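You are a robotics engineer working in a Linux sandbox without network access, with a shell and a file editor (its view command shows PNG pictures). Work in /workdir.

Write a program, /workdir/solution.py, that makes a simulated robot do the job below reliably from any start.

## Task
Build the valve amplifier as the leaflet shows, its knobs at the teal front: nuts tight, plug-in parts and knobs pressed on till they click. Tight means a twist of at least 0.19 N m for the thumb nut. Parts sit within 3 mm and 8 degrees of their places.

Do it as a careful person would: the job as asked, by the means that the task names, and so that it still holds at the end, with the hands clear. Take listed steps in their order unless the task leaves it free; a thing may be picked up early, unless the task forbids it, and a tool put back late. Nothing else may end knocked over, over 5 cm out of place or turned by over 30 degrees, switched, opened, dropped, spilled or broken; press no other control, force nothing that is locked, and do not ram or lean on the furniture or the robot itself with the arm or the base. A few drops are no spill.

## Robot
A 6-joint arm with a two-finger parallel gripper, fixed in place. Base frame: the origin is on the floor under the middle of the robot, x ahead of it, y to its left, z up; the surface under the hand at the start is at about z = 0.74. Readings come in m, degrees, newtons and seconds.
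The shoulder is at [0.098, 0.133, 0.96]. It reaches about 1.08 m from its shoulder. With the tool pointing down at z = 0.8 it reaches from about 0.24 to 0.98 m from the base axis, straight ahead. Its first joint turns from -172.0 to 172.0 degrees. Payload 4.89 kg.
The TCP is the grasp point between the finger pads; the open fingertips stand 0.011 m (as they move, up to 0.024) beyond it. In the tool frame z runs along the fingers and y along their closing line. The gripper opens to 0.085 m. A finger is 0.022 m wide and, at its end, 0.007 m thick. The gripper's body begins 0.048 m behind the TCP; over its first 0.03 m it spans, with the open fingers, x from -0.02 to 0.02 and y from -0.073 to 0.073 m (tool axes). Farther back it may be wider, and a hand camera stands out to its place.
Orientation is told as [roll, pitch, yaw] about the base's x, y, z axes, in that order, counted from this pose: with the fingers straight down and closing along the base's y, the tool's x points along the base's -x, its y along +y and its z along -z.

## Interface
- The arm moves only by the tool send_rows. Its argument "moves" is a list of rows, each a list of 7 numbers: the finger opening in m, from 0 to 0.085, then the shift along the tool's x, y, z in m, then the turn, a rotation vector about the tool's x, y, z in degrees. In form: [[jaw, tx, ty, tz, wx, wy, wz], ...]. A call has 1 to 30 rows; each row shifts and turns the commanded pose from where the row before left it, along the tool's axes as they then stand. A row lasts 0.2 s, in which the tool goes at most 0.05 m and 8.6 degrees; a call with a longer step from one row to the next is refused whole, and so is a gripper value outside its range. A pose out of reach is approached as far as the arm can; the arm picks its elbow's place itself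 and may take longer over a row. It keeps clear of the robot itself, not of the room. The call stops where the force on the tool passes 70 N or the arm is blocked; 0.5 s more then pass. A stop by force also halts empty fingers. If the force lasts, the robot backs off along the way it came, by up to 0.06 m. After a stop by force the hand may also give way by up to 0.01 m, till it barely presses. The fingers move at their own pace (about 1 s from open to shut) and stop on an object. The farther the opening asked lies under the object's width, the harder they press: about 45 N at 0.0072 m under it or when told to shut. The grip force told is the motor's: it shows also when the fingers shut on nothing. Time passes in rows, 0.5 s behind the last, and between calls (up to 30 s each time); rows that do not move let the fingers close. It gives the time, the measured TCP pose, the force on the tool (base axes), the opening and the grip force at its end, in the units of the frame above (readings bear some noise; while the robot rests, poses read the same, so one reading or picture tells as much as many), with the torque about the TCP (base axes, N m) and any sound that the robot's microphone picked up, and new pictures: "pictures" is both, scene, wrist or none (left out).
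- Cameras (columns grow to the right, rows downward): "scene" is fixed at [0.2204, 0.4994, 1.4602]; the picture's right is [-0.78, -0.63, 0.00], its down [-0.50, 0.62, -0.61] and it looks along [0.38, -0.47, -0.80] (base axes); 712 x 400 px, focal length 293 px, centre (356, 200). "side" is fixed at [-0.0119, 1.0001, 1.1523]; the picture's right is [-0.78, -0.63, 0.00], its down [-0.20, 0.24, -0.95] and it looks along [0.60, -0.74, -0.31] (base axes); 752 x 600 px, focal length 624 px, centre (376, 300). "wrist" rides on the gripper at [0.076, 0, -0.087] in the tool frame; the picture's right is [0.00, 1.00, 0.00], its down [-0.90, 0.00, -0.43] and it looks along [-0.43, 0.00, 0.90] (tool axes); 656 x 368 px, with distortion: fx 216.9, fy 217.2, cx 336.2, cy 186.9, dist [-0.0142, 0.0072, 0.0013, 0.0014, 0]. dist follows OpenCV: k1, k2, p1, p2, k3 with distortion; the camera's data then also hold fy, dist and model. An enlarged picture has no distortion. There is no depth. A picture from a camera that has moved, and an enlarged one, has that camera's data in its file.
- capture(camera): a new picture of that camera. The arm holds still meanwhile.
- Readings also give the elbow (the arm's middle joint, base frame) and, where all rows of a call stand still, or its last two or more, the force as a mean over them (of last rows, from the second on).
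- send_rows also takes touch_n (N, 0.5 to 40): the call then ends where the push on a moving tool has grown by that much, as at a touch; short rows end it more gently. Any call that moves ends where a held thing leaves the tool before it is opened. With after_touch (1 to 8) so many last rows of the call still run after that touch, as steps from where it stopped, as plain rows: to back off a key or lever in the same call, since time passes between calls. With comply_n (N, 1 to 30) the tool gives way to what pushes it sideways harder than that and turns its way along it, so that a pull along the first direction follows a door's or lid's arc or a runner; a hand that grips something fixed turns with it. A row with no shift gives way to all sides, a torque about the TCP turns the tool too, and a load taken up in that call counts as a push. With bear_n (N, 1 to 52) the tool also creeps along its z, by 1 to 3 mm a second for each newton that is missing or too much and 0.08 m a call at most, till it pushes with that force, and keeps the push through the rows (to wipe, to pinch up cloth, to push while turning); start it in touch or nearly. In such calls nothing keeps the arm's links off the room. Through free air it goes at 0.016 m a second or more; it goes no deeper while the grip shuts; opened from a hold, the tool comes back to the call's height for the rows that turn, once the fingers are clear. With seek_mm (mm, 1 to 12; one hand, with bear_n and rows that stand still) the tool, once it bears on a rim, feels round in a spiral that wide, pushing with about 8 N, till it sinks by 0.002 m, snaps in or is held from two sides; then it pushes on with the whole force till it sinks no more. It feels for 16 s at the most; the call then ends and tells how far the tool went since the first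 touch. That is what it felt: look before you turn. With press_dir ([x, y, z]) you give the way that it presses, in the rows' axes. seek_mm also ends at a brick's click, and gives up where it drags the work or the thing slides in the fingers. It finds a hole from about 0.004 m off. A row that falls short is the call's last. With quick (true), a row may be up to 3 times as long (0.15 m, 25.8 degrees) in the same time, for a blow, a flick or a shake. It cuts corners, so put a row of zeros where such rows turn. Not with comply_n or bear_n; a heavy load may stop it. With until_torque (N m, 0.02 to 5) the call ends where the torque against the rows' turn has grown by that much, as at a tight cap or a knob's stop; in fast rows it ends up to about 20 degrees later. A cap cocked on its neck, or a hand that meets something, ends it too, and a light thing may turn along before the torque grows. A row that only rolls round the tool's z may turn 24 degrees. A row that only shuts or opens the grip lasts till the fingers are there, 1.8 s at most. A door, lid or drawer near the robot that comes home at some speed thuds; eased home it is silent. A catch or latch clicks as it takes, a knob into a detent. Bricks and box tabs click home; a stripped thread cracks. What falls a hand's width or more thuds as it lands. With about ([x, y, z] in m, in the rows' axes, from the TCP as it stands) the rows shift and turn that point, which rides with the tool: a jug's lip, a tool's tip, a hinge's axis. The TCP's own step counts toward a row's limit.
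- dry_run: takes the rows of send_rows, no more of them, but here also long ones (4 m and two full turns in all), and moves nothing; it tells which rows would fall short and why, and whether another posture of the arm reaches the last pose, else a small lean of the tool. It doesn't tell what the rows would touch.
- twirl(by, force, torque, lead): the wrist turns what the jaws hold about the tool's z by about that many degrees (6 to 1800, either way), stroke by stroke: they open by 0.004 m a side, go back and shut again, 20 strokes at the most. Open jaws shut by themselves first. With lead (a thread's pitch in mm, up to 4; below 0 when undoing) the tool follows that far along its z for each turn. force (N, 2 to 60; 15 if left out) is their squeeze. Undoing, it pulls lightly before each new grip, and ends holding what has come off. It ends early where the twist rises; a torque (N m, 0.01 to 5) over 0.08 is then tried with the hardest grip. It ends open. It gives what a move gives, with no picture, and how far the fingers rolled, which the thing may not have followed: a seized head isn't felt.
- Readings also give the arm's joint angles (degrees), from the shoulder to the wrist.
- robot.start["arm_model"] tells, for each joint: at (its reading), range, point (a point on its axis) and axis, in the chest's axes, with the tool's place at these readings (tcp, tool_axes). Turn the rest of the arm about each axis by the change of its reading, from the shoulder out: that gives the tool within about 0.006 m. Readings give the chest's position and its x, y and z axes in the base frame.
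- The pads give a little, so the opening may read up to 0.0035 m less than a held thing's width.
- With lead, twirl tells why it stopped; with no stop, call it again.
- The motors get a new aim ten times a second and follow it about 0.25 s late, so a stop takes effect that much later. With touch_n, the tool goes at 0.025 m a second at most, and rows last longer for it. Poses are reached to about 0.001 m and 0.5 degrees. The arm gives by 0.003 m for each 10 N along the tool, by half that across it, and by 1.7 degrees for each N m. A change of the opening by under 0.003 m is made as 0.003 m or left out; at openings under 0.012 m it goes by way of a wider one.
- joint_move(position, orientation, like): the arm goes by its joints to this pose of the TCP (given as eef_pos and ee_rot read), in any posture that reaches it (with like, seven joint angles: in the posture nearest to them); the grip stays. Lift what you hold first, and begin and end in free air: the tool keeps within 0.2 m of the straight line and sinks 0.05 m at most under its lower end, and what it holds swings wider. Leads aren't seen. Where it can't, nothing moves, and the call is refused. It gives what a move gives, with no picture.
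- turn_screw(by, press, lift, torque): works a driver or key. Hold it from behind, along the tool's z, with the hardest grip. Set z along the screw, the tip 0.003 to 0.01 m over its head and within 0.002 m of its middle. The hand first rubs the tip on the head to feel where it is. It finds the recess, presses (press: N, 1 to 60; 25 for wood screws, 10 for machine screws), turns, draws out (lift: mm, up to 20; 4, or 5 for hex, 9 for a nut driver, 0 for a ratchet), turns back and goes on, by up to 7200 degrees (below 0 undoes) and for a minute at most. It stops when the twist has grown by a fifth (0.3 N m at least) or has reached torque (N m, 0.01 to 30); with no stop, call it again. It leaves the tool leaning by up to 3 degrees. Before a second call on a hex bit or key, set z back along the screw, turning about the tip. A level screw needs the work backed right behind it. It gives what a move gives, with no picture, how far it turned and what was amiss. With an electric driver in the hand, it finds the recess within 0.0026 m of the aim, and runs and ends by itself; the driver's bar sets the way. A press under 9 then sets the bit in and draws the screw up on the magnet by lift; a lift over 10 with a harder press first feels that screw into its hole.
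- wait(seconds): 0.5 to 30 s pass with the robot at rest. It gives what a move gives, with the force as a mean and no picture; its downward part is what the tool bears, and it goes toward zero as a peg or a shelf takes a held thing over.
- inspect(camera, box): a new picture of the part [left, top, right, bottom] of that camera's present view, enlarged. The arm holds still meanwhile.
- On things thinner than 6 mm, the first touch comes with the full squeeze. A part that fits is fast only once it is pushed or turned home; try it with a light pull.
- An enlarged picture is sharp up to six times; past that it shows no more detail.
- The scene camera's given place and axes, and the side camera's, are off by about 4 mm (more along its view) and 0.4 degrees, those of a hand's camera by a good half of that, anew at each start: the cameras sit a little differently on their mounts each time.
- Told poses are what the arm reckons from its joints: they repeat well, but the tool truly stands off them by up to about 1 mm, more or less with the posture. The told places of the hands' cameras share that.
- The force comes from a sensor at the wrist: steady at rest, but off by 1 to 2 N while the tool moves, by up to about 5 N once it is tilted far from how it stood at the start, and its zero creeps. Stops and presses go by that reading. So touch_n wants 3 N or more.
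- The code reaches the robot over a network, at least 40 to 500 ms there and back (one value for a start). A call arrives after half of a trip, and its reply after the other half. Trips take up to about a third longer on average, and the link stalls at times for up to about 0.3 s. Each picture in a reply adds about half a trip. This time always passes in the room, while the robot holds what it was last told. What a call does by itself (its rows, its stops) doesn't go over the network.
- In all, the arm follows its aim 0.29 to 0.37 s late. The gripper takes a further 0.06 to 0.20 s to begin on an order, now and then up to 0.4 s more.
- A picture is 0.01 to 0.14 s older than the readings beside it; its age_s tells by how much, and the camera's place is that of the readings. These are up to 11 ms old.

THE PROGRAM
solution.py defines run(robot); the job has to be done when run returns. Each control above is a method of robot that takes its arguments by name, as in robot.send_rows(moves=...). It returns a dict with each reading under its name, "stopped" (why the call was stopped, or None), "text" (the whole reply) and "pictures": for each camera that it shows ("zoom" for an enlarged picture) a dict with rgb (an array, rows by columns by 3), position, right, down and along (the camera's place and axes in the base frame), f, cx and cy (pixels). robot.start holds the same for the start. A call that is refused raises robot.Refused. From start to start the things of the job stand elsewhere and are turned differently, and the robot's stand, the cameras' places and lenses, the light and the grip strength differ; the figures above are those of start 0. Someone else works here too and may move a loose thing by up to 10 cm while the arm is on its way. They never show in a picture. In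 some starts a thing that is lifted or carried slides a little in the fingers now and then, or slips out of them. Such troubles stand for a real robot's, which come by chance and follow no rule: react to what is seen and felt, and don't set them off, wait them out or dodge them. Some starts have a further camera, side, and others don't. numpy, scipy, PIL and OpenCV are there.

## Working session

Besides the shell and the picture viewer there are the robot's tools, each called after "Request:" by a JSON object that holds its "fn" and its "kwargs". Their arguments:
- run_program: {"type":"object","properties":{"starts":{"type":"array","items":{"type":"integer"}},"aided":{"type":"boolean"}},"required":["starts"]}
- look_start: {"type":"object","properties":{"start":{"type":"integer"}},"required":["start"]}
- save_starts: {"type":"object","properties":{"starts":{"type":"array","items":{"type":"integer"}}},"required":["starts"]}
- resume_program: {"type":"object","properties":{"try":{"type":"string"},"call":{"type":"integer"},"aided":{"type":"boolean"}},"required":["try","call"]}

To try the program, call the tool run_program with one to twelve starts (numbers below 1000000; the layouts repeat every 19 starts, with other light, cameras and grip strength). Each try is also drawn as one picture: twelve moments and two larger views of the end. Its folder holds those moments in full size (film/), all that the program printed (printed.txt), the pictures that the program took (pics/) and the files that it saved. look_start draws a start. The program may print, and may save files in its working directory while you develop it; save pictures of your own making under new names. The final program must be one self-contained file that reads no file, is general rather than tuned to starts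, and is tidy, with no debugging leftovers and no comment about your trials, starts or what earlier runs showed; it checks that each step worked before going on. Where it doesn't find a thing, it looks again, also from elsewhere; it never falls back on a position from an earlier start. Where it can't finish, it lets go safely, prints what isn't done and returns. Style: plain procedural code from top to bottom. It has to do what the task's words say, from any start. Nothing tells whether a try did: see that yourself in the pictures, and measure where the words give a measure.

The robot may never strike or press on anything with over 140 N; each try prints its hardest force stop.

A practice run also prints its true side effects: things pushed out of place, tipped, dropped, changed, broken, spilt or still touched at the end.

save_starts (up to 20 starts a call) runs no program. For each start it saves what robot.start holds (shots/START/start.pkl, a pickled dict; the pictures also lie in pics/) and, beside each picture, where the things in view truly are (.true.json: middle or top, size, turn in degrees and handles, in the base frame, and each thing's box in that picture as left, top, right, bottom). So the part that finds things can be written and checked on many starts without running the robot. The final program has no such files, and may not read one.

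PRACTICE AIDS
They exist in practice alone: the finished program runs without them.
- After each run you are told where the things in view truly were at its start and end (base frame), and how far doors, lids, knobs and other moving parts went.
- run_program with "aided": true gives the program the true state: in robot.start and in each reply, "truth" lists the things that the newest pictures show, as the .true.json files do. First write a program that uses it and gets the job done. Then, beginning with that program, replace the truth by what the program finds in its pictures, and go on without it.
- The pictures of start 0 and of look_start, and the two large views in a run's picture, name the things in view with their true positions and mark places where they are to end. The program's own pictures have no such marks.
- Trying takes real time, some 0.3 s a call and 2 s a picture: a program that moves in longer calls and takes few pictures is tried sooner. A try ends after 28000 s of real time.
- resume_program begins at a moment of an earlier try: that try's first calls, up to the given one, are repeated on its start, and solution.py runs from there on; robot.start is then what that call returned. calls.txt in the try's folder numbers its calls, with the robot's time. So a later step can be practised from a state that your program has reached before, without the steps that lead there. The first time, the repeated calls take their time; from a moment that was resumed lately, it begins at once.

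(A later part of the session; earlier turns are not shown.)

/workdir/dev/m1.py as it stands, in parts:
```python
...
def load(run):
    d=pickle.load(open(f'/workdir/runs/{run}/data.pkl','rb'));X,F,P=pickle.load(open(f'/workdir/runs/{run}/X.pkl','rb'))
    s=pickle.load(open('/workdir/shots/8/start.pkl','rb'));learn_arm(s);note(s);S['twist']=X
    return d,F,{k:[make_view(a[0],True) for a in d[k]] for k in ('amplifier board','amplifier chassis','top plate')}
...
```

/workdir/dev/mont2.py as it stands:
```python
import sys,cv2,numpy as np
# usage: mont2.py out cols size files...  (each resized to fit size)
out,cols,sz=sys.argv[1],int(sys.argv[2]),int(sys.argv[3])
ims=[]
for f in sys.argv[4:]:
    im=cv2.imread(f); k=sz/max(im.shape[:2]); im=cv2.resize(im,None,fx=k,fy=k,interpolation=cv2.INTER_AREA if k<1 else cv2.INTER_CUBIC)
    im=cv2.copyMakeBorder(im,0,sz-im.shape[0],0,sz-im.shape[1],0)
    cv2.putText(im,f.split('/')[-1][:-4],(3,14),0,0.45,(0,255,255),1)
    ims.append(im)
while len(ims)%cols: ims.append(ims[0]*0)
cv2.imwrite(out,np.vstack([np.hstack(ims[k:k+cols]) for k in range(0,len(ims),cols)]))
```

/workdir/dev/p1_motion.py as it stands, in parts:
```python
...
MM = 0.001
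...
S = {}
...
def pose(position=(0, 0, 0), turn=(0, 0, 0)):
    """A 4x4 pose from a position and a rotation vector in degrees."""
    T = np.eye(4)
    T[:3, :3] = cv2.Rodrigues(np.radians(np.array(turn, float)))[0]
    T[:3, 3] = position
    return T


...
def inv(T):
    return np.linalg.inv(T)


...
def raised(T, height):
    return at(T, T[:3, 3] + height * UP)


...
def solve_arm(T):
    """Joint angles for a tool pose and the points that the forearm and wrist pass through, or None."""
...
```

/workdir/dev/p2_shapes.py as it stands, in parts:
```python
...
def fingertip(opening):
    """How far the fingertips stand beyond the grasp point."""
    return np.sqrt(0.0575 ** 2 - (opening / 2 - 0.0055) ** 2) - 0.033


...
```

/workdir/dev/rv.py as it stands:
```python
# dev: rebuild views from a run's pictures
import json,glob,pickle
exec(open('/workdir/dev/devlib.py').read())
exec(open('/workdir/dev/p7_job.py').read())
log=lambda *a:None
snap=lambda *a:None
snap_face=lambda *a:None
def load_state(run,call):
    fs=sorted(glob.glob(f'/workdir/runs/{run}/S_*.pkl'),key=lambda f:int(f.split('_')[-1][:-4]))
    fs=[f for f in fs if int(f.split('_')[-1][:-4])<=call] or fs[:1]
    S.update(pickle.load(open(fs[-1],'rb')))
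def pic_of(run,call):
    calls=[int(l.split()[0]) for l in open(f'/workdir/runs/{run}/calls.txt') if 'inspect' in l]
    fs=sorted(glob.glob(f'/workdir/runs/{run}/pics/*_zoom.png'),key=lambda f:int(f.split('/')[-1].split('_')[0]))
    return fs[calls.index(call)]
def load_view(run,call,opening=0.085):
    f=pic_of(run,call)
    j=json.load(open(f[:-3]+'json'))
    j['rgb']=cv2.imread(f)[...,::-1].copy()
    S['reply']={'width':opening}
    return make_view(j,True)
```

View /tmp/m.png

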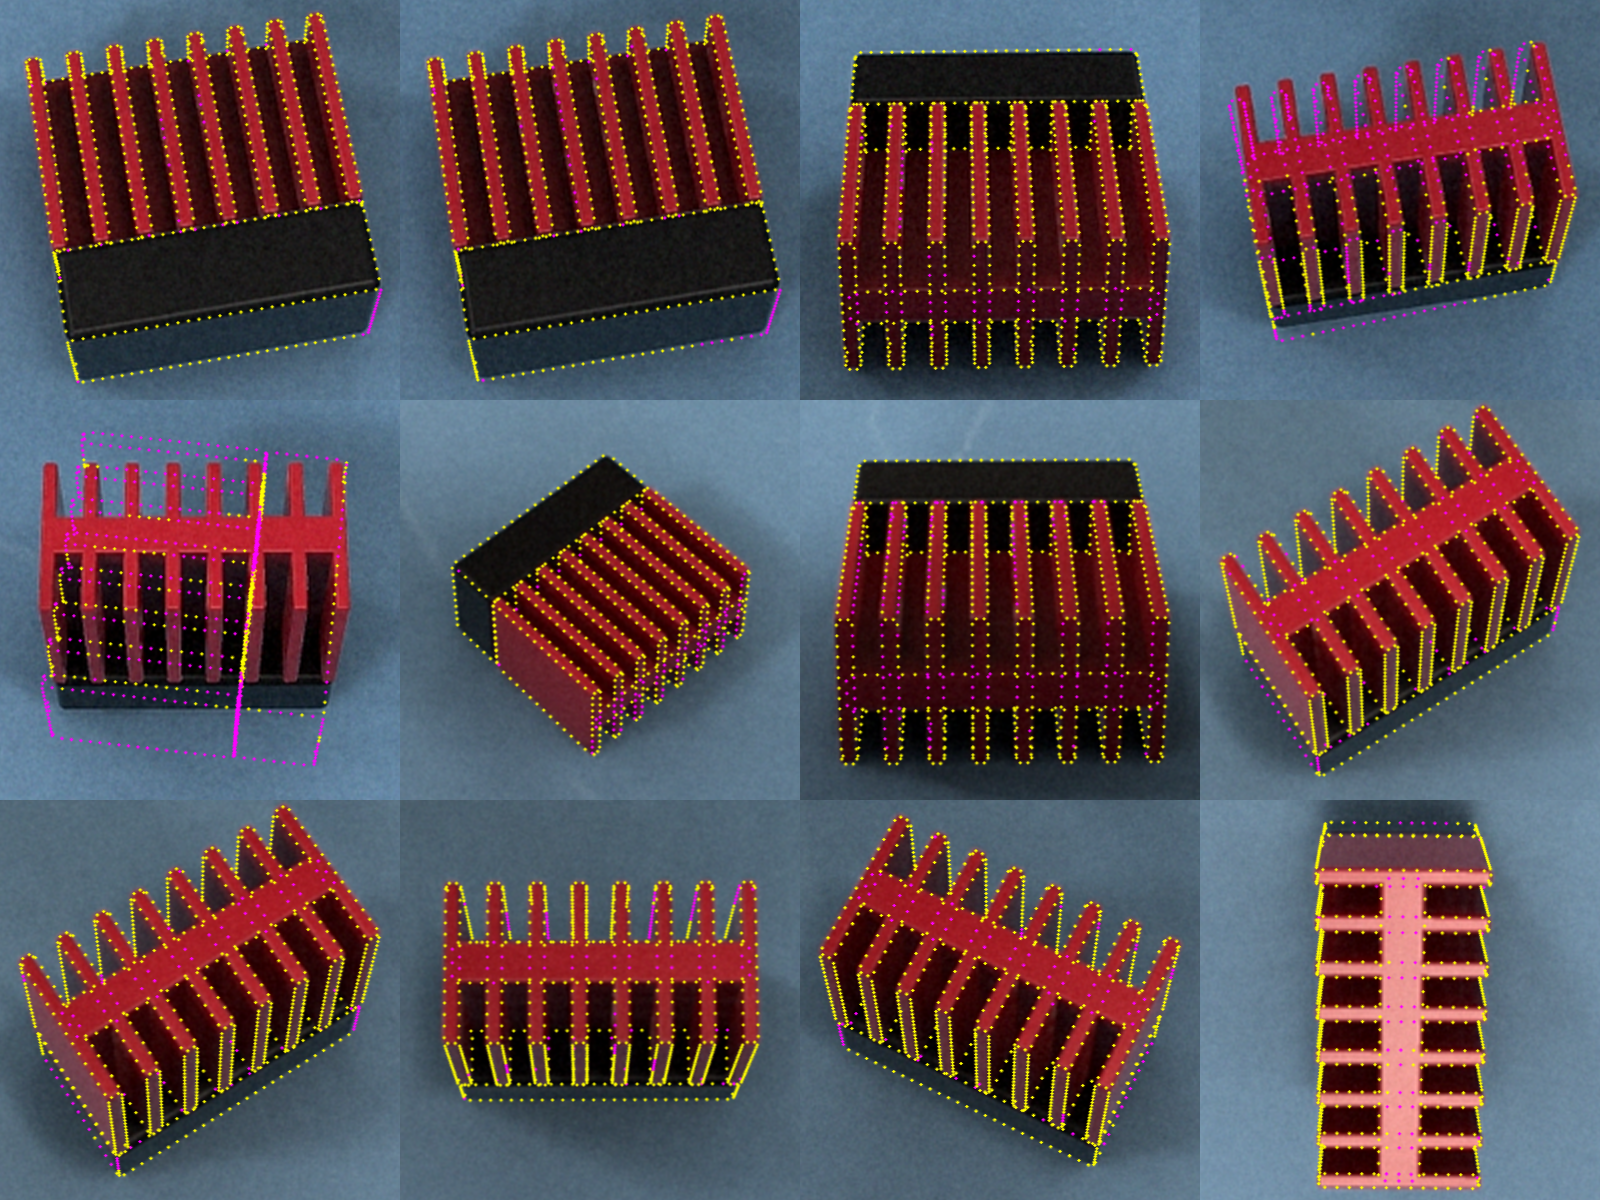

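```bash
cd /workdir/runs; grep -vE "found|DONE" 021_start20/log.txt | sed -n '30,75p' | cut -c1-190; echo ...; grep -nE "twirl|nut " 021_start20/log.txt | grep -vE "plan|shut|found" | cut -c1-200 | head -40
```

```text
   200 c109 shut capacitor 22.10 22.00 36.00 [0.80 0.10 0.80]
   200 c110 held 0.81 [-1.47 0.26 0.63] [0.56 -0.16 0.05]
   204 c113 deck 0.90 <0.2 -0.2 0.0|-0.0 0.0 -0.0>
   206 c115 grip capacitor 0.74 [-0.12 0.04 0.26] [0.09 0.29 -0.0001]
   211 c117 lower 0.75 [0.80 0.20 0.60] True
   213 c118 press 10 {} <0.2 -0.1 0.6|-0.1 0.1 0.0> [-0.40 2.10 9.70] False None
   213 c119    ! send_rows {'heard': 'snap'}
   214 c119 press 36 {} <1.4 0.0 -6.8|-0.1 -0.3 0.0> [-1.30 3.10 30.10] True None
   221 c124 confirm capacitor 0.59 0.96 [-0.25 -0.32 0.0000]
   221 c124 plan capacitor False <-17.7 0.0 25.4|159.7 0.0 83.1> <563.4 -323.1 739.7|0.0 0.0 180.0>
   226 c126 confirm capacitor 0.72 0.74 [-1.35 -0.69 0.0000]
   231 c129 shut capacitor 22.10 22.00 35.70 [0.90 -0.50 0.50]
   231 c130 held 0.84 [0.54 0.33 -1.20] [-0.08 0.70 -0.06]
   240 c134 grip capacitor 0.60 [-2.05 -0.13 3.59] [0.11 -2.63 0.16]
   244 c136 lower -3.74 [0.60 -1.80 -0.30] False
   250 c140 confirm capacitor 0.90 0.29 [2.01 0.19 0.0000]
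   250 c140 plan capacitor True <0.0 0.0 36.2|173.9 -46.6 0.0> <601.2 -438.5 764.7|-0.0 -0.0 -131.5>
   251 c142 confirm capacitor 0.81 0.33 [0.08 -0.17 0.0000]
   257 c145 shut capacitor 22.10 22.00 35.60 [0.60 0.30 -0.10]
   257 c146 held 0.78 [-0.56 0.29 0.69] [0.72 -0.38 0.04]
   261 c149 deck 0.82 <-0.2 1.0 0.0|-0.0 0.0 0.2>
   262 c151 grip capacitor 0.77 [-0.10 0.0050 0.16] [0.10 0.18 0.0016]
   268 c153 lower 0.84 [0.30 0.30 0.60] True
   270 c154 press 10 {} <0.0 0.6 0.7|0.1 -0.3 0.1> [-0.40 1.60 8.50] False None
   270 c155    ! send_rows {'heard': 'snap'}
   271 c155 press 36 {} <-0.7 0.9 -7.0|0.3 0.2 0.1> [-2.40 5.50 28.20] True None
   279 c160 confirm transformer 0.24 0.59 [-0.16 -0.85 -0.0000]
   279 c160 trouble
   290 c171 confirm transformer 0.88 0.93 [0.59 -0.05 -0.0000]
   290 c171 print [0.17 0.0022]
   290 c171 plan transformer False <6.5 -0.0 33.4|-176.4 0.0 35.9> <643.3 -307.1 739.7|0.0 0.0 160.0>
   292 c173 confirm transformer 0.84 0.88 [0.33 0.11 -0.0000]
   298 c176 shut transformer 30.00 30.00 35.70 [0.10 0.90 0.50]
   298 c177 held 0.91 [-0.58 0.21 0.83] [0.30 -0.03 0.08]
   303 c180 grip transformer 0.89 [0.15 -0.0017 -0.36] [-0.15 0.74 -0.06]
   306 c182 lower 0.84 [0.10 1.40 -0.20] True
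   311 c186 confirm transformer 0.82 0.95 [0.44 -0.38 -0.0000]
   311 c186 print [0.18 0.0016]
   311 c186 plan transformer True <0.0 0.0 34.7|0.0 180.0 0.0> <550.6 -436.6 764.7|-0.0 0.0 3.7>
   316 c188 confirm transformer 0.83 0.90 [-0.40 -0.0154 0.0000]
   322 c191 shut transformer 30.00 30.00 36.60 [-0.10 0.90 0.50]
   322 c192 held 0.82 [-0.95 0.42 -0.0013] [0.15 -0.18 0.13]
   330 c195 deck 0.82 <-0.7 -1.2 0.0|-0.0 0.0 -0.0>
   331 c197 grip transformer 0.73 [-0.0165 -0.0149 -0.07] [0.14 -0.13 -0.13]
   337 c199 lower 1.27 [-0.10 1.20 0.00] True
   338 c200 press 10 {} <-0.3 -0.2 1.1|-0.0 -0.0 0.1> [-1.70 2.80 8.90] False None
...
204:   675 c397 confirm nut 0.82 0.95 [-0.64 -0.54 0.0000]
208:   686 c406 grip nut 0.89 [0.0166 0.0135 0.12] [0.07 0.42 0.0007]
210:   756 c409 twirl 1060.00 None 0.83 [-0.04 0.09 0.00]
211:   819 c410 twirl 900.00 None 0.83 [-0.15 0.13 -0.0200]
212:   819 c411    ! twirl {'stopped': 'the twist at the wrist rose to the torque asked for'}
213:   867 c411 twirl 409.00 the twist at the wrist rose to the torque asked for 0.83 [-0.17 0.09 -0.0100]
214:   867 c412 nut 0.82 <-0.1 0.2 0.3|-0.0 0.3 -0.0>
217:   872 c415 confirm nut 0.83 0.95 [-0.49 0.19 0.0000]
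221:   883 c424 grip nut 0.87 [-0.06 0.0118 0.20] [-0.0171 0.08 0.0001]
223:   952 c427 twirl 1060.00 None 0.83 [-0.17 -0.04 -0.0100]
224:  1015 c428 twirl 900.00 None 0.83 [-0.23 0.07 -0.0200]
225:  1015 c429    ! twirl {'stopped': 'the twist at the wrist rose to the torque asked for'}
226:  1049 c429 twirl 182.00 the twist at the wrist rose to the torque asked for 0.83 [-0.23 0.03 -0.0200]
227:  1049 c430 nut 0.78 <-0.2 0.2 0.3|-0.2 -0.4 0.0>
230:  1054 c433 confirm nut 0.83 0.95 [-0.30 0.07 0.0000]
234:  1065 c442 grip nut 0.95 [0.14 0.02 -0.22] [-0.04 0.20 -0.0011]
236:  1134 c445 twirl 1070.00 None 0.84 [-0.26 0.03 -0.0100]
237:  1196 c446 twirl 900.00 None 0.83 [-0.22 0.06 -0.0200]
238:  1196 c447    ! twirl {'stopped': 'the twist at the wrist rose to the torque asked for'}
239:  1243 c447 twirl 409.00 the twist at the wrist rose to the torque asked for 0.83 [-0.25 0.00 -0.0100]
240:  1243 c448 nut 0.87 <-0.0 0.7 1.1|-0.0 -0.1 0.0>
243:  1248 c451 confirm nut 0.87 0.95 [-0.13 -0.24 0.0000]
247:  1259 c460 grip nut 0.94 [-0.11 -0.0042 0.24] [-0.05 0.21 0.0023]
249:  1327 c463 twirl 1060.00 None 0.84 [-0.34 0.0100 -0.0200]
250:  1390 c464 twirl 900.00 None 0.84 [-0.29 0.10 -0.0100]
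253:  1417 c466 nut 0.53 <0.4 0.3 0.3|-0.0 -0.3 0.0>
257:  1435 c478 confirm nut 0.08 0.00 [-0.62 -2.96 0.0000]
266:  1493 c517 confirm nut 0.14 0.70 [1.21 0.74 -0.0000]
270:  1510 c528 confirm nut 0.28 0.94 [1.41 -0.10 0.0000]
274:  1528 c539 confirm nut 0.10 0.11 [-0.74 -1.44 -0.0000]
278:  1547 c550 confirm nut 0.13 0.11 [-1.05 0.26 0.0000]
282:  1564 c561 confirm nut 0.31 0.95 [0.95 -0.16 0.0000]
286:  1582 c572 confirm nut 0.26 0.94 [0.22 -0.0078 -0.0000]
```

```bash
cd /workdir/runs; awk '$1>=395 && $1<=500' 021_start20/log.txt | cut -c1-200; echo; sed -n 248,256p 021_start20/log.txt | cut -c1-420; grep -n -A3 -B3 "^46[3-6] " 021_start20/calls.txt | head -14
```

```text
   398 c239 DONE regulator
   402 c241 confirm relay 0.59 0.94 [-1.80 -1.21 0.0000]
   408 c243 relay face 0.98 0.00
   416 c246 relay face 0.59 0.00
   422 c248 relay face 0.59 0.00
   425 c250 relay face 0.96 0.00
   425 c250 plan relay False <-17.2 0.0 27.2|0.0 135.0 0.0> <371.3 -435.1 739.7|0.0 0.0 -60.0>
   431 c252 confirm relay 0.58 0.40 [0.82 1.41 -0.0000]
   436 c255 shut relay 26.00 27.00 36.20 [1.20 -0.70 0.50]
   436 c256 held 0.88 [-0.14 0.94 -0.19] [-0.93 -2.45 -0.05]
   444 c259 grip relay 0.91 [1.68 0.23 -0.34] [0.07 8.22 -0.08]
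   444 c260    ! send_rows {'out of reach, approached as far as the arm can': "row 2 (row 2: the arm would meet the robot's body; short by 0.007 m and 4.0 degrees)"}
   448 c261 lower 16.75 [0.70 1.90 -0.70] False
   448 c261 trouble
   452 c265    ! send_rows {'heard': 'thud'}
   456 c266 confirm relay 0.09 0.00 [0.41 -1.36 0.65]
   456 c266 trouble
   459 c269 grip relay 0.09 [0.05 -0.0090 -0.59] [-0.03 -0.0057 0.04]
   462 c271 lower -3.93 [0.10 -0.50 0.20] False
   475 c281 found relay 1.17 <311.1 -480.9 739.7|-0.0 0.0 127.3>
   478 c283 confirm relay 0.59 0.94 [1.15 -0.34 0.0000]
   478 c283 print [0.11 0.0010]
   478 c283 plan relay False <0.0 0.0 37.3|127.3 127.3 0.0> <483.3 -323.1 739.7|0.0 0.0 60.0>
   482 c285 confirm relay 0.80 0.94 [-0.73 0.86 0.0000]
   487 c288 shut relay 19.90 20.00 35.80 [0.50 1.20 0.70]
   487 c289 held 0.87 [-0.65 0.31 0.64] [-0.02 1.09 0.18]
   492 c292 grip relay 0.89 [-0.05 -0.04 -0.03] [0.04 1.08 -0.0192]
   495 c294 lower 0.35 [0.60 0.90 0.60] True
   500 c298 confirm relay 0.84 0.94 [0.20 0.51 0.0000]
   500 c298 print [0.11 0.0004]
   500 c298 plan relay True <0.0 0.0 36.9|0.0 180.0 0.0> <488.0 -488.0 764.7|-0.0 0.0 3.7>

  1262 c462 lower 8.70 [0.10 2.60 -0.50] True
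  1327 c463 twirl 1060.00 None 0.84 [-0.34 0.0100 -0.0200]
  1390 c464 twirl 900.00 None 0.84 [-0.29 0.10 -0.0100]
  1390 c465    ! twirl {'stopped': 'the grip shut on nothing'}
  1417 c465 twirl 39.00 the grip shut on nothing 0.84 [-0.24 0.13 -0.0200]
  1417 c466 nut 0.53 <0.4 0.3 0.3|-0.0 -0.3 0.0>
  1419 c467 trouble
  1430 c476 found nut 0.77 <537.1 -254.9 751.9|-69.1 69.4 69.1>
  1430 c476 plan nut False <-15.1 0.0 27.3|166.3 0.0 68.9> <515.3 -323.1 739.7|0.0 0.0 180.0>
460-460 1259.2 s inspect
461-461 1260.2 s send_rows
462-462 1262.3 s send_rows
463:463 1327.2 s twirl
464:464 1389.9 s twirl
465:465 1417.3 s twirl
466:466 1417.3 s inspect
467-467 1418.8 s send_rows
468-468 1419.7 s send_rows
469-469 1423.0 s send_rows
```

```bash
cd /workdir/runs; awk '$1>=1290' 021_start27/log.txt | grep -vE "plan|confirm|held|shut" | cut -c1-200 | head -70; grep twirl 021_start27/log.txt | cut -c1-130
```

```text
  1321 c392 twirl 181.00 the twist at the wrist rose to the torque asked for 0.83 [-0.0200 0.05 -0.0100]
  1321 c393 nut 0.80 <-0.6 0.4 -0.2|-0.2 -0.9 0.0>
  1323 c394 DONE nut
  1336 c403 deck 0.94 <0.3 -0.1 0.0|0.0 -0.0 0.1>
  1338 c405 grip valve 0.64 [1.21 0.23 1.37] [-0.08 3.96 0.0066]
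  1342 c407 lower 27.25 [0.50 0.10 1.30] True
  1344 c408 press 10 {} <0.4 -1.2 27.2|-0.4 -0.2 -0.2> [-1.40 -0.60 9.40] False None
  1355 c412 grip valve 0.59 [0.17 -0.35 -0.09] [0.24 0.45 -0.0133]
  1360 c414 lower 26.93 [0.30 -0.50 0.60] True
  1362 c415 press 10 {} <0.3 -0.1 26.8|-0.1 -0.3 0.1> [-1.40 -0.70 8.80] False None
  1370 c419 grip valve 0.62 [-0.36 0.14 0.06] [-0.03 -0.92 -0.0013]
  1374 c421 lower 26.78 [0.70 -0.10 0.50] True
  1376 c422 press 10 {} <0.2 -0.2 26.7|-0.5 -0.1 0.1> [-2.00 -0.60 9.10] False None
  1382 c424 trouble
  1386 c427 grip valve 0.60 [-0.54 -0.04 -0.29] [0.0018 -1.56 -0.0083]
  1389 c429 lower -1.61 [0.40 -0.10 0.00] True
  1405 c440 deck 0.93 <-0.2 -0.1 -0.0|0.0 -0.0 0.0>
  1406 c442 grip valve 0.60 [0.04 -0.0011 -0.08] [0.04 0.11 -0.0006]
  1412 c444 lower 12.68 [0.20 0.20 -0.20] True
  1414 c445 press 10 {} <-0.6 -0.3 4.0|-0.0 0.3 -0.0> [-5.70 -1.30 16.00] False None
  1414 c446    ! send_rows {'heard': 'snap'}
  1416 c446 press 36 {} <0.6 0.2 -1.7|0.1 -0.4 -0.0> [-6.30 -2.50 29.70] True None
  1419 c449 DONE valve
  1434 c458 deck 0.97 <0.2 -0.1 -0.0|0.0 -0.0 -0.0>
  1435 c460 grip valve 0.64 [0.60 -0.0145 1.21] [-0.0062 1.93 -0.0019]
  1442 c462 lower 2.52 [-0.10 0.00 0.80] True
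  1444 c463 press 10 {} <0.1 0.5 2.3|-0.2 -0.1 0.1> [-1.30 -0.20 9.80] False None
  1444 c464    ! send_rows {'heard': 'snap'}
  1446 c464 press 36 {} <0.1 -1.3 -2.8|-0.8 -0.1 0.1> [-3.80 0.70 29.30] True None
  1450 c467 DONE valve
  1463 c476 deck 0.94 <0.0 -0.3 0.0|0.0 -0.0 0.1>
  1465 c478 grip knob 0.84 [0.06 0.02 -0.08] [-0.0161 0.05 0.0001]
  1468 c480 lower 8.83 [0.50 -0.20 -0.20] True
  1470 c481 press 10 {} <0.3 0.4 0.9|0.0 -0.1 -0.0> [-2.80 -1.40 12.00] False None
  1470 c482    ! send_rows {'heard': 'snap'}
  1472 c482 press 36 {} <0.6 1.4 -6.7|0.2 -0.2 0.1> [-4.20 -1.10 34.90] True None
  1477 c485 DONE knob
  1490 c494 deck 0.89 <-0.2 0.6 0.0|0.0 -0.0 -0.1>
  1492 c496 grip knob 0.88 [-0.05 0.03 -0.04] [-0.09 -0.50 0.0013]
  1495 c498 lower 9.00 [0.40 0.30 -0.80] True
  1497 c499 press 10 {} <-0.1 -0.0 0.8|0.1 0.1 0.2> [-3.10 -0.50 14.30] False None
  1497 c500    ! send_rows {'heard': 'snap'}
  1499 c500 press 36 {} <0.0 0.5 -6.3|0.1 -0.1 0.2> [-10.60 -2.00 34.80] True None
  1504 c503 DONE knob
  1518 c512 deck 0.94 <-0.2 -0.1 -0.0|0.0 -0.0 0.1>
  1519 c514 grip knob 0.82 [0.0171 0.0000 -0.06] [0.03 -0.02 0.0000]
  1523 c516 lower 8.51 [1.00 0.30 -0.60] True
  1525 c517 press 10 {} <0.1 -0.1 0.7|-0.0 -0.0 -0.1> [-2.50 -0.60 12.40] False None
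  1525 c518    ! send_rows {'heard': 'snap'}
  1526 c518 press 36 {} <0.6 0.7 -6.2|-0.0 -0.2 -0.2> [-5.70 1.10 32.30] True None
  1531 c521 DONE knob
  1532 c522 cpu 44.18
   657 c336 twirl 1070.00 None 0.83 [0.0200 0.05 0.00]
   723 c337 twirl 900.00 None 0.83 [0.09 0.03 0.00]
   723 c338    ! twirl {'stopped': 'the twist at the wrist rose to the torque asked for'}
   761 c338 twirl 251.00 the twist at the wrist rose to the torque asked for 0.83 [0.04 0.05 0.0100]
   849 c354 twirl 1070.00 None 0.83 [0.00 0.05 0.00]
   915 c355 twirl 900.00 None 0.83 [-0.0200 -0.0100 0.00]
   915 c356    ! twirl {'stopped': 'the twist at the wrist rose to the torque asked for'}
   941 c356 twirl 126.00 the twist at the wrist rose to the torque asked for 0.83 [0.03 0.14 0.00]
  1028 c372 twirl 1060.00 None 0.83 [-0.06 0.06 0.00]
  1094 c373 twirl 900.00 None 0.83 [-0.04 0.09 -0.0100]
  1094 c374    ! twirl {'stopped': 'the twist at the wrist rose to the torque asked for'}
  1130 c374 twirl 200.00 the twist at the wrist rose to the torque asked for 0.83 [0.04 0.00 0.00]
  1217 c390 twirl 1060.00 None 0.83 [-0.03 0.06 0.00]
  1284 c391 twirl 900.00 None 0.83 [-0.05 0.09 0.00]
  1284 c392    ! twirl {'stopped': 'the twist at the wrist rose to the torque asked for'}
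  1321 c392 twirl 181.00 the twist at the wrist rose to the torque asked for 0.83 [-0.0200 0.05 -0.0100]
```

```bash
cd /workdir/runs; ls 021_start20; python3 ../dev/mont2.py /tmp/m.png 3 500 021_start20/d*_nut.jpg 2>/dev/null; ls 021_start20/d*_nut.jpg | wc -l; python3 ../dev/mont2.py /tmp/m.png 3 500 021_start20/d1243*_nut.jpg 021_start20/d1417*_nut.jpg 021_start20/d1493*_nut.jpg 021_start27/d1338*  021_start27/d1355* 021_start27/d1406*
```

```text
S_122.pkl
S_158.pkl
S_160.pkl
S_204.pkl
S_239.pkl
S_261.pkl
S_266.pkl
S_316.pkl
S_331.pkl
S_346.pkl
S_361.pkl
S_376.pkl
S_395.pkl
S_413.pkl
S_431.pkl
S_449.pkl
S_467.pkl
S_478.pkl
S_517.pkl
S_528.pkl
S_539.pkl
S_550.pkl
S_561.pkl
S_572.pkl
S_60.pkl
calls.txt
d0088_1_board.jpg
d0090_2_board.jpg
d0096_3_hand.jpg
d0103_4_deck.jpg
d0105_5_hand.jpg
d0141_6_capacitor.jpg
d0145_7_capacitor.jpg
d0150_8_hand.jpg
d0155_9_hand.jpg
d0164_10_capacitor.jpg
d0172_11_capacitor.jpg
d0177_12_hand.jpg
d0185_13_hand.jpg
d0194_14_capacitor.jpg
d0195_15_capacitor.jpg
d0200_16_hand.jpg
d0204_17_deck.jpg
d0206_18_hand.jpg
d0221_19_capacitor.jpg
d0226_20_capacitor.jpg
d0231_21_hand.jpg
d0240_22_hand.jpg
d0250_23_capacitor.jpg
d0251_24_capacitor.jpg
d0257_25_hand.jpg
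d0261_26_deck.jpg
d0262_27_hand.jpg
d0279_28_transformer.jpg
d0290_29_transformer.jpg
d0290_30_face.jpg
d0290_31_face.jpg
d0292_32_transformer.jpg
d0298_33_hand.jpg
d0303_34_hand.jpg
d0311_35_transformer.jpg
d0311_36_face.jpg
d0311_37_face.jpg
d0316_38_transformer.jpg
d0322_39_hand.jpg
d0330_40_deck.jpg
d0331_41_hand.jpg
d0348_42_regulator.jpg
d0351_43_regulator.jpg
d0356_44_hand.jpg
d0362_45_hand.jpg
d0370_46_regulator.jpg
d0374_47_regulator.jpg
d0379_48_hand.jpg
d0384_49_deck.jpg
d0385_50_hand.jpg
d0402_51_relay.jpg
d0408_52_face.jpg
d0408_53_relayface.jpg
d0416_54_face.jpg
d0416_55_relayface.jpg
d0422_56_face.jpg
d0422_57_relayface.jpg
d0425_58_face.jpg
d0425_59_relayface.jpg
d0431_60_relay.jpg
d0436_61_hand.jpg
d0444_62_hand.jpg
d0456_63_relay.jpg
d0459_64_hand.jpg
d0478_65_relay.jpg
d0478_66_face.jpg
d0478_67_face.jpg
d0478_68_face.jpg
d0482_69_relay.jpg
d0487_70_hand.jpg
d0492_71_hand.jpg
d0500_72_relay.jpg
d0500_73_face.jpg
d0500_74_face.jpg
d0500_75_face.jpg
d0504_76_relay.jpg
d0509_77_hand.jpg
d0514_78_deck.jpg
d0515_79_hand.jpg
d0531_80_sleeve.jpg
d0536_81_hand.jpg
d0541_82_deck.jpg
d0542_83_hand.jpg
d0556_84_sleeve.jpg
d0561_85_hand.jpg
d0565_86_deck.jpg
d0567_87_hand.jpg
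d0582_88_sleeve.jpg
d0588_89_hand.jpg
d0593_90_deck.jpg
d0594_91_hand.jpg
d0609_92_sleeve.jpg
d0614_93_hand.jpg
d0621_94_deck.jpg
d0622_95_hand.jpg
d0642_96_plate.jpg
d0646_97_plate.jpg
d0652_98_hand.jpg
d0659_99_deck.jpg
d0661_100_hand.jpg
d0675_101_nut.jpg
d0680_102_hand.jpg
d0684_103_deck.jpg
d0686_104_hand.jpg
d0867_105_nut.jpg
d0872_106_nut.jpg
d0877_107_hand.jpg
d0881_108_deck.jpg
d0883_109_hand.jpg
d1049_110_nut.jpg
d1054_111_nut.jpg
d1059_112_hand.jpg
d1064_113_deck.jpg
d1065_114_hand.jpg
d1243_115_nut.jpg
d1248_116_nut.jpg
d1253_117_hand.jpg
d1258_118_deck.jpg
d1259_119_hand.jpg
d1417_120_nut.jpg
d1435_121_nut.jpg
d1493_122_nut.jpg
d1510_123_nut.jpg
d1528_124_nut.jpg
d1547_125_nut.jpg
d1564_126_nut.jpg
d1582_127_nut.jpg
film
film.png
log.txt
pics
printed.txt
solution.py
15
```

View /tmp/m.png

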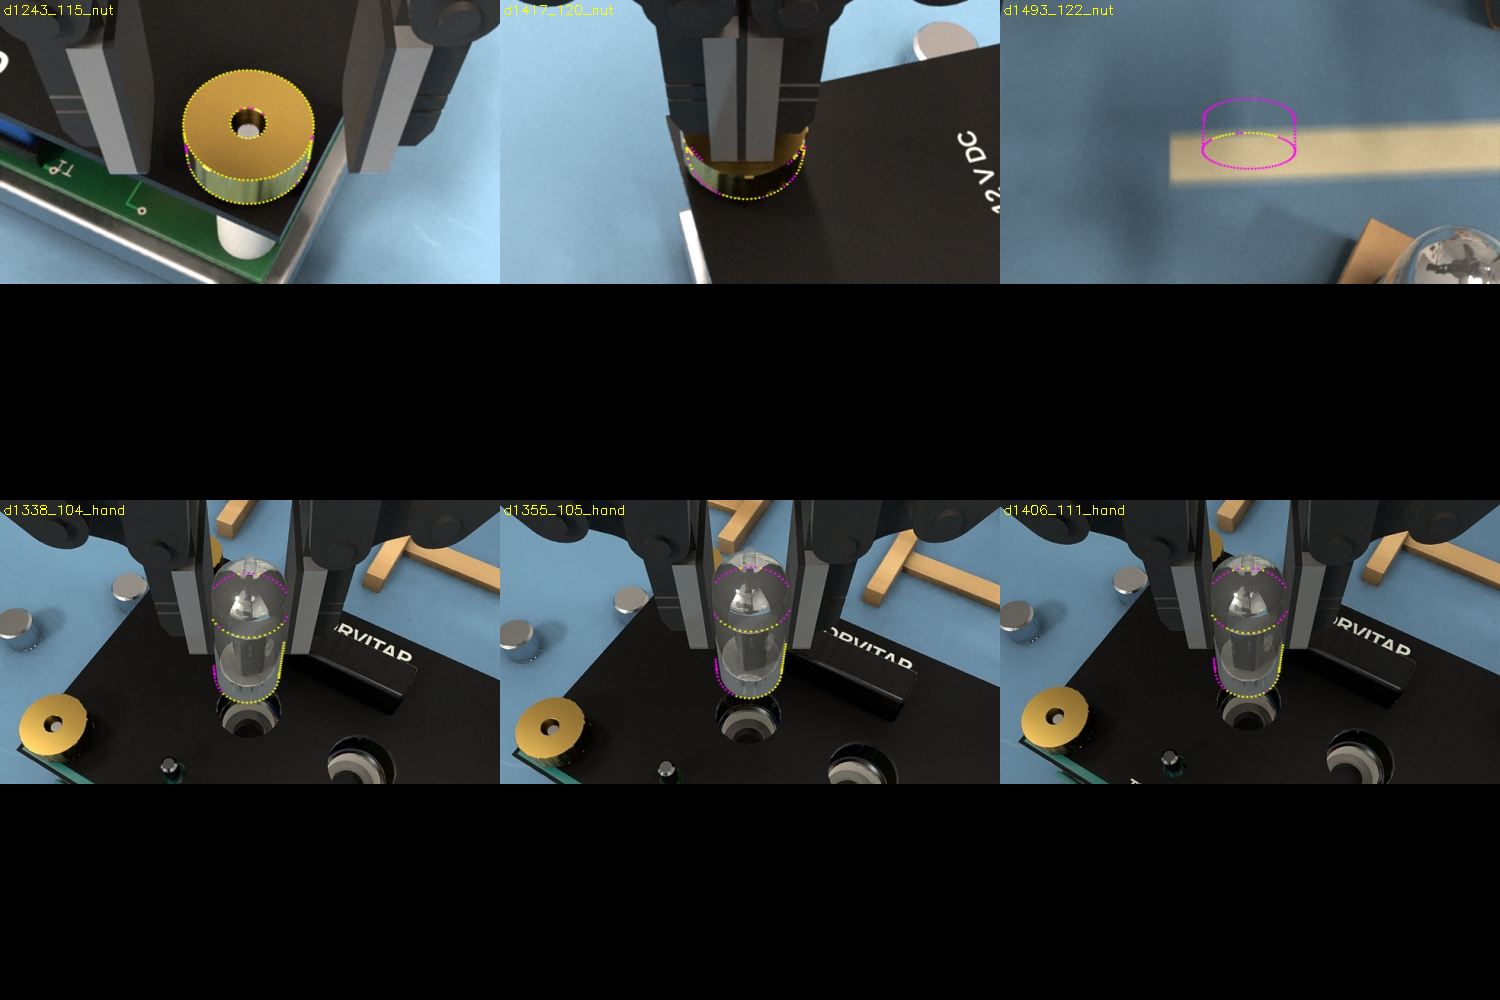

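```bash
cd /workdir/runs; cat > /tmp/t2.py <<'E'
exec(open('/workdir/dev/rv.py').read())
import re
for r in ('021_start20','021_start27'):
    for l in open(f'/workdir/runs/{r}/log.txt'):
        m=re.match(r'\s*\d+ c(\d+) nut ',l)
        if m:
            c=int(m[1]); load_state(r,c); v=load_view(r,c)
            loc=inv(S['chassis'])@v['tool']
            print(r,c,(loc[:3,3]*1000).round(1),'tilt',np.degrees(loc[:2,2]).round(2),'tip above nut origin',round(loc[2,3]*1000-fingertip(0.0244)*1000-61,1),l.split('nut')[1].strip())
E
python3 /tmp/t2.py; grep -E "lower" 021_start20/log.txt | tail -4;  grep -E "seek" 021_start*/log.txt | cut -c1-220; grep -n -i "twirl" /workdir/runs/01[3-8]*/printed.txt | cut -c1-400 | head -12
```

```text
021_start20 412 [-81.5 -47.8  93.1] tilt [ 0.9  -0.61] tip above nut origin 8.0 0.82 <-0.1 0.2 0.3|-0.0 0.3 -0.0>
021_start20 430 [ 80.8 -47.3  90.5] tilt [-0.48 -0.13] tip above nut origin 5.4 0.78 <-0.2 0.2 0.3|-0.2 -0.4 0.0>
021_start20 448 [-81.4  48.4  94. ] tilt [-0.65  0.42] tip above nut origin 8.9 0.87 <-0.0 0.7 1.1|-0.0 -0.1 0.0>
021_start20 466 [80.6 48.6 99.6] tilt [ 0.01 -1.22] tip above nut origin 14.5 0.53 <0.4 0.3 0.3|-0.0 -0.3 0.0>
021_start27 339 [-81.  -47.7  90.4] tilt [-0.47 -0.81] tip above nut origin 5.3 0.92 <0.2 0.4 -0.1|-0.6 -0.1 -0.0>
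021_start27 357 [ 80.7 -48.8  89.4] tilt [-0.47  0.44] tip above nut origin 4.2 0.86 <0.1 0.5 -0.0|-0.8 -0.2 0.0>
021_start27 375 [-80.6  48.8  91.3] tilt [-0.45 -0.47] tip above nut origin 6.2 0.90 <0.2 0.5 0.3|-0.2 -0.4 0.0>
021_start27 393 [80.4 47.4 90.3] tilt [0.5  0.41] tip above nut origin 5.2 0.80 <-0.6 0.4 -0.2|-0.2 -0.9 0.0>
   689 c408 lower 9.62 [-0.30 0.90 0.20] True
   886 c426 lower 6.84 [0.20 1.60 0.30] True
  1068 c444 lower 9.86 [-0.70 1.90 -0.10] True
  1262 c462 lower 8.70 [0.10 2.60 -0.50] True
021_start27/log.txt:   458 c255 press 10 {'seek_mm': 3} <-0.1 1.2 -0.5|-0.4 -0.3 0.2> [-0.50 -1.80 0.10] False stopped in row 5: it sank and bears again, or is held from two sides; the commanded pose is now the measured 
021_start27/log.txt:  1352 c409 press 10 {'seek_mm': 3} <-3.1 -1.1 11.4|0.5 0.2 -0.4> [0.50 0.10 0.60] False stopped in row 5: it sank and bears again, or is held from two sides; the commanded pose is now the measured on
021_start27/log.txt:  1367 c416 press 10 {'seek_mm': 3} <-1.1 1.4 10.8|0.5 0.1 0.0> [0.50 -0.80 1.30] False stopped in row 5: it sank and bears again, or is held from two sides; the commanded pose is now the measured one
021_start27/log.txt:  1380 c423 press 10 {'seek_mm': 3} <-1.3 2.2 11.0|0.2 -0.2 0.1> [0.40 0.20 0.60] False stopped in row 5: it sank and bears again, or is held from two sides; the commanded pose is now the measured one
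```

```bash
cd /workdir/runs; cat > /tmp/t3.py <<'E'
exec(open('/workdir/dev/rv.py').read())
load_state('021_start20',261)
G=pose(np.array([-17.2,0,27.2])*MM,(0,135,0)); goal=pose(np.array([371.3,-435.1,739.7])*MM,(0,0,-60))
for T in (goal@G, S['tool'], S['aim'], raised(goal,0.012)@inv(S['grip'])):
    q,ch=solve_arm(T); print(q.round(1),T[:3,3],T[:3,2]);
print(ch, S['shoulder'])
st=pickle.load(open('/workdir/shots/0/start.pkl','rb')); print({k:np.array(v).round(3).tolist() if k in('point','axis','range','at') else v for k,v in st['arm_model'].items()})
E
python3 /tmp/t3.py; ls 021_start20/film
```

```text
[-74.   45.8 142.3 232.2  80.1 -10. ] [ 0.363 -0.42   0.767] [ 0.354 -0.612 -0.707]
[-74.9  46.5 143.5 238.3  78.7  -9.7] [ 0.361 -0.42   0.783] [ 0.38  -0.656 -0.652]
[-74.9  46.5 143.5 238.3  78.7  -9.7] [ 0.361 -0.42   0.783] [ 0.38  -0.656 -0.652]
[-75.2  51.8 142.8 246.9  77.8  -9.2] [ 0.362 -0.42   0.778] [ 0.401 -0.693 -0.599]
[[ 0.131 -0.27   1.014]
 [ 0.127 -0.256  0.957]
 [ 0.124 -0.241  0.9  ]
 [ 0.12  -0.227  0.843]
 [ 0.185 -0.21   0.843]
 [ 0.249 -0.193  0.843]
 [ 0.265 -0.252  0.922]
 [ 0.293 -0.301  0.881]] [0.06 0.   0.96]
{'at': [-16.16, -5.17, 0.0, 115.88, 110.72, 89.98, -16.21], 'range': [[-170.0, 170.0], [-95.0, 112.0], [0.0, 0.0], [2.0, 164.0], [-66.0, 273.0], [-170.0, 170.0], [-175.0, 175.0]], 'point': [[0.06, 0.0, 0.0], [0.098, 0.132, 0.0], [0.098, 0.132, 0.0], [0.025, 0.017, 0.423], [0.377, -0.085, 0.285], [0.413, 0.037, 0.285], [0.509, 0.01, 0.185]], 'axis': [[0.0, 0.0, 1.0], [0.278, 0.96, 0.0], [0.0, 0.0, 0.0], [0.278, 0.96, 0.0], [-0.278, -0.96, 0.0], [-0.96, 0.278, 0.0], [0.0, 0.0, -1.0]], 'slides': [False, False, False, False, False, False, False], 'tcp': [0.5088, 0.0095, 0.0425], 'tool_axes': [[-1.0, -0.0009, -0.0001], [-0.0009, 1.0, 0.0003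], [0.0001, 0.0003, -1.0]]}
00_0s.png
01_43s.png
02_97s.png
03_172s.png
04_244s.png
05_338s.png
06_469s.png
07_646s.png
08_952s.png
09_1196s.png
10_1417s.png
11_1585s.png
```

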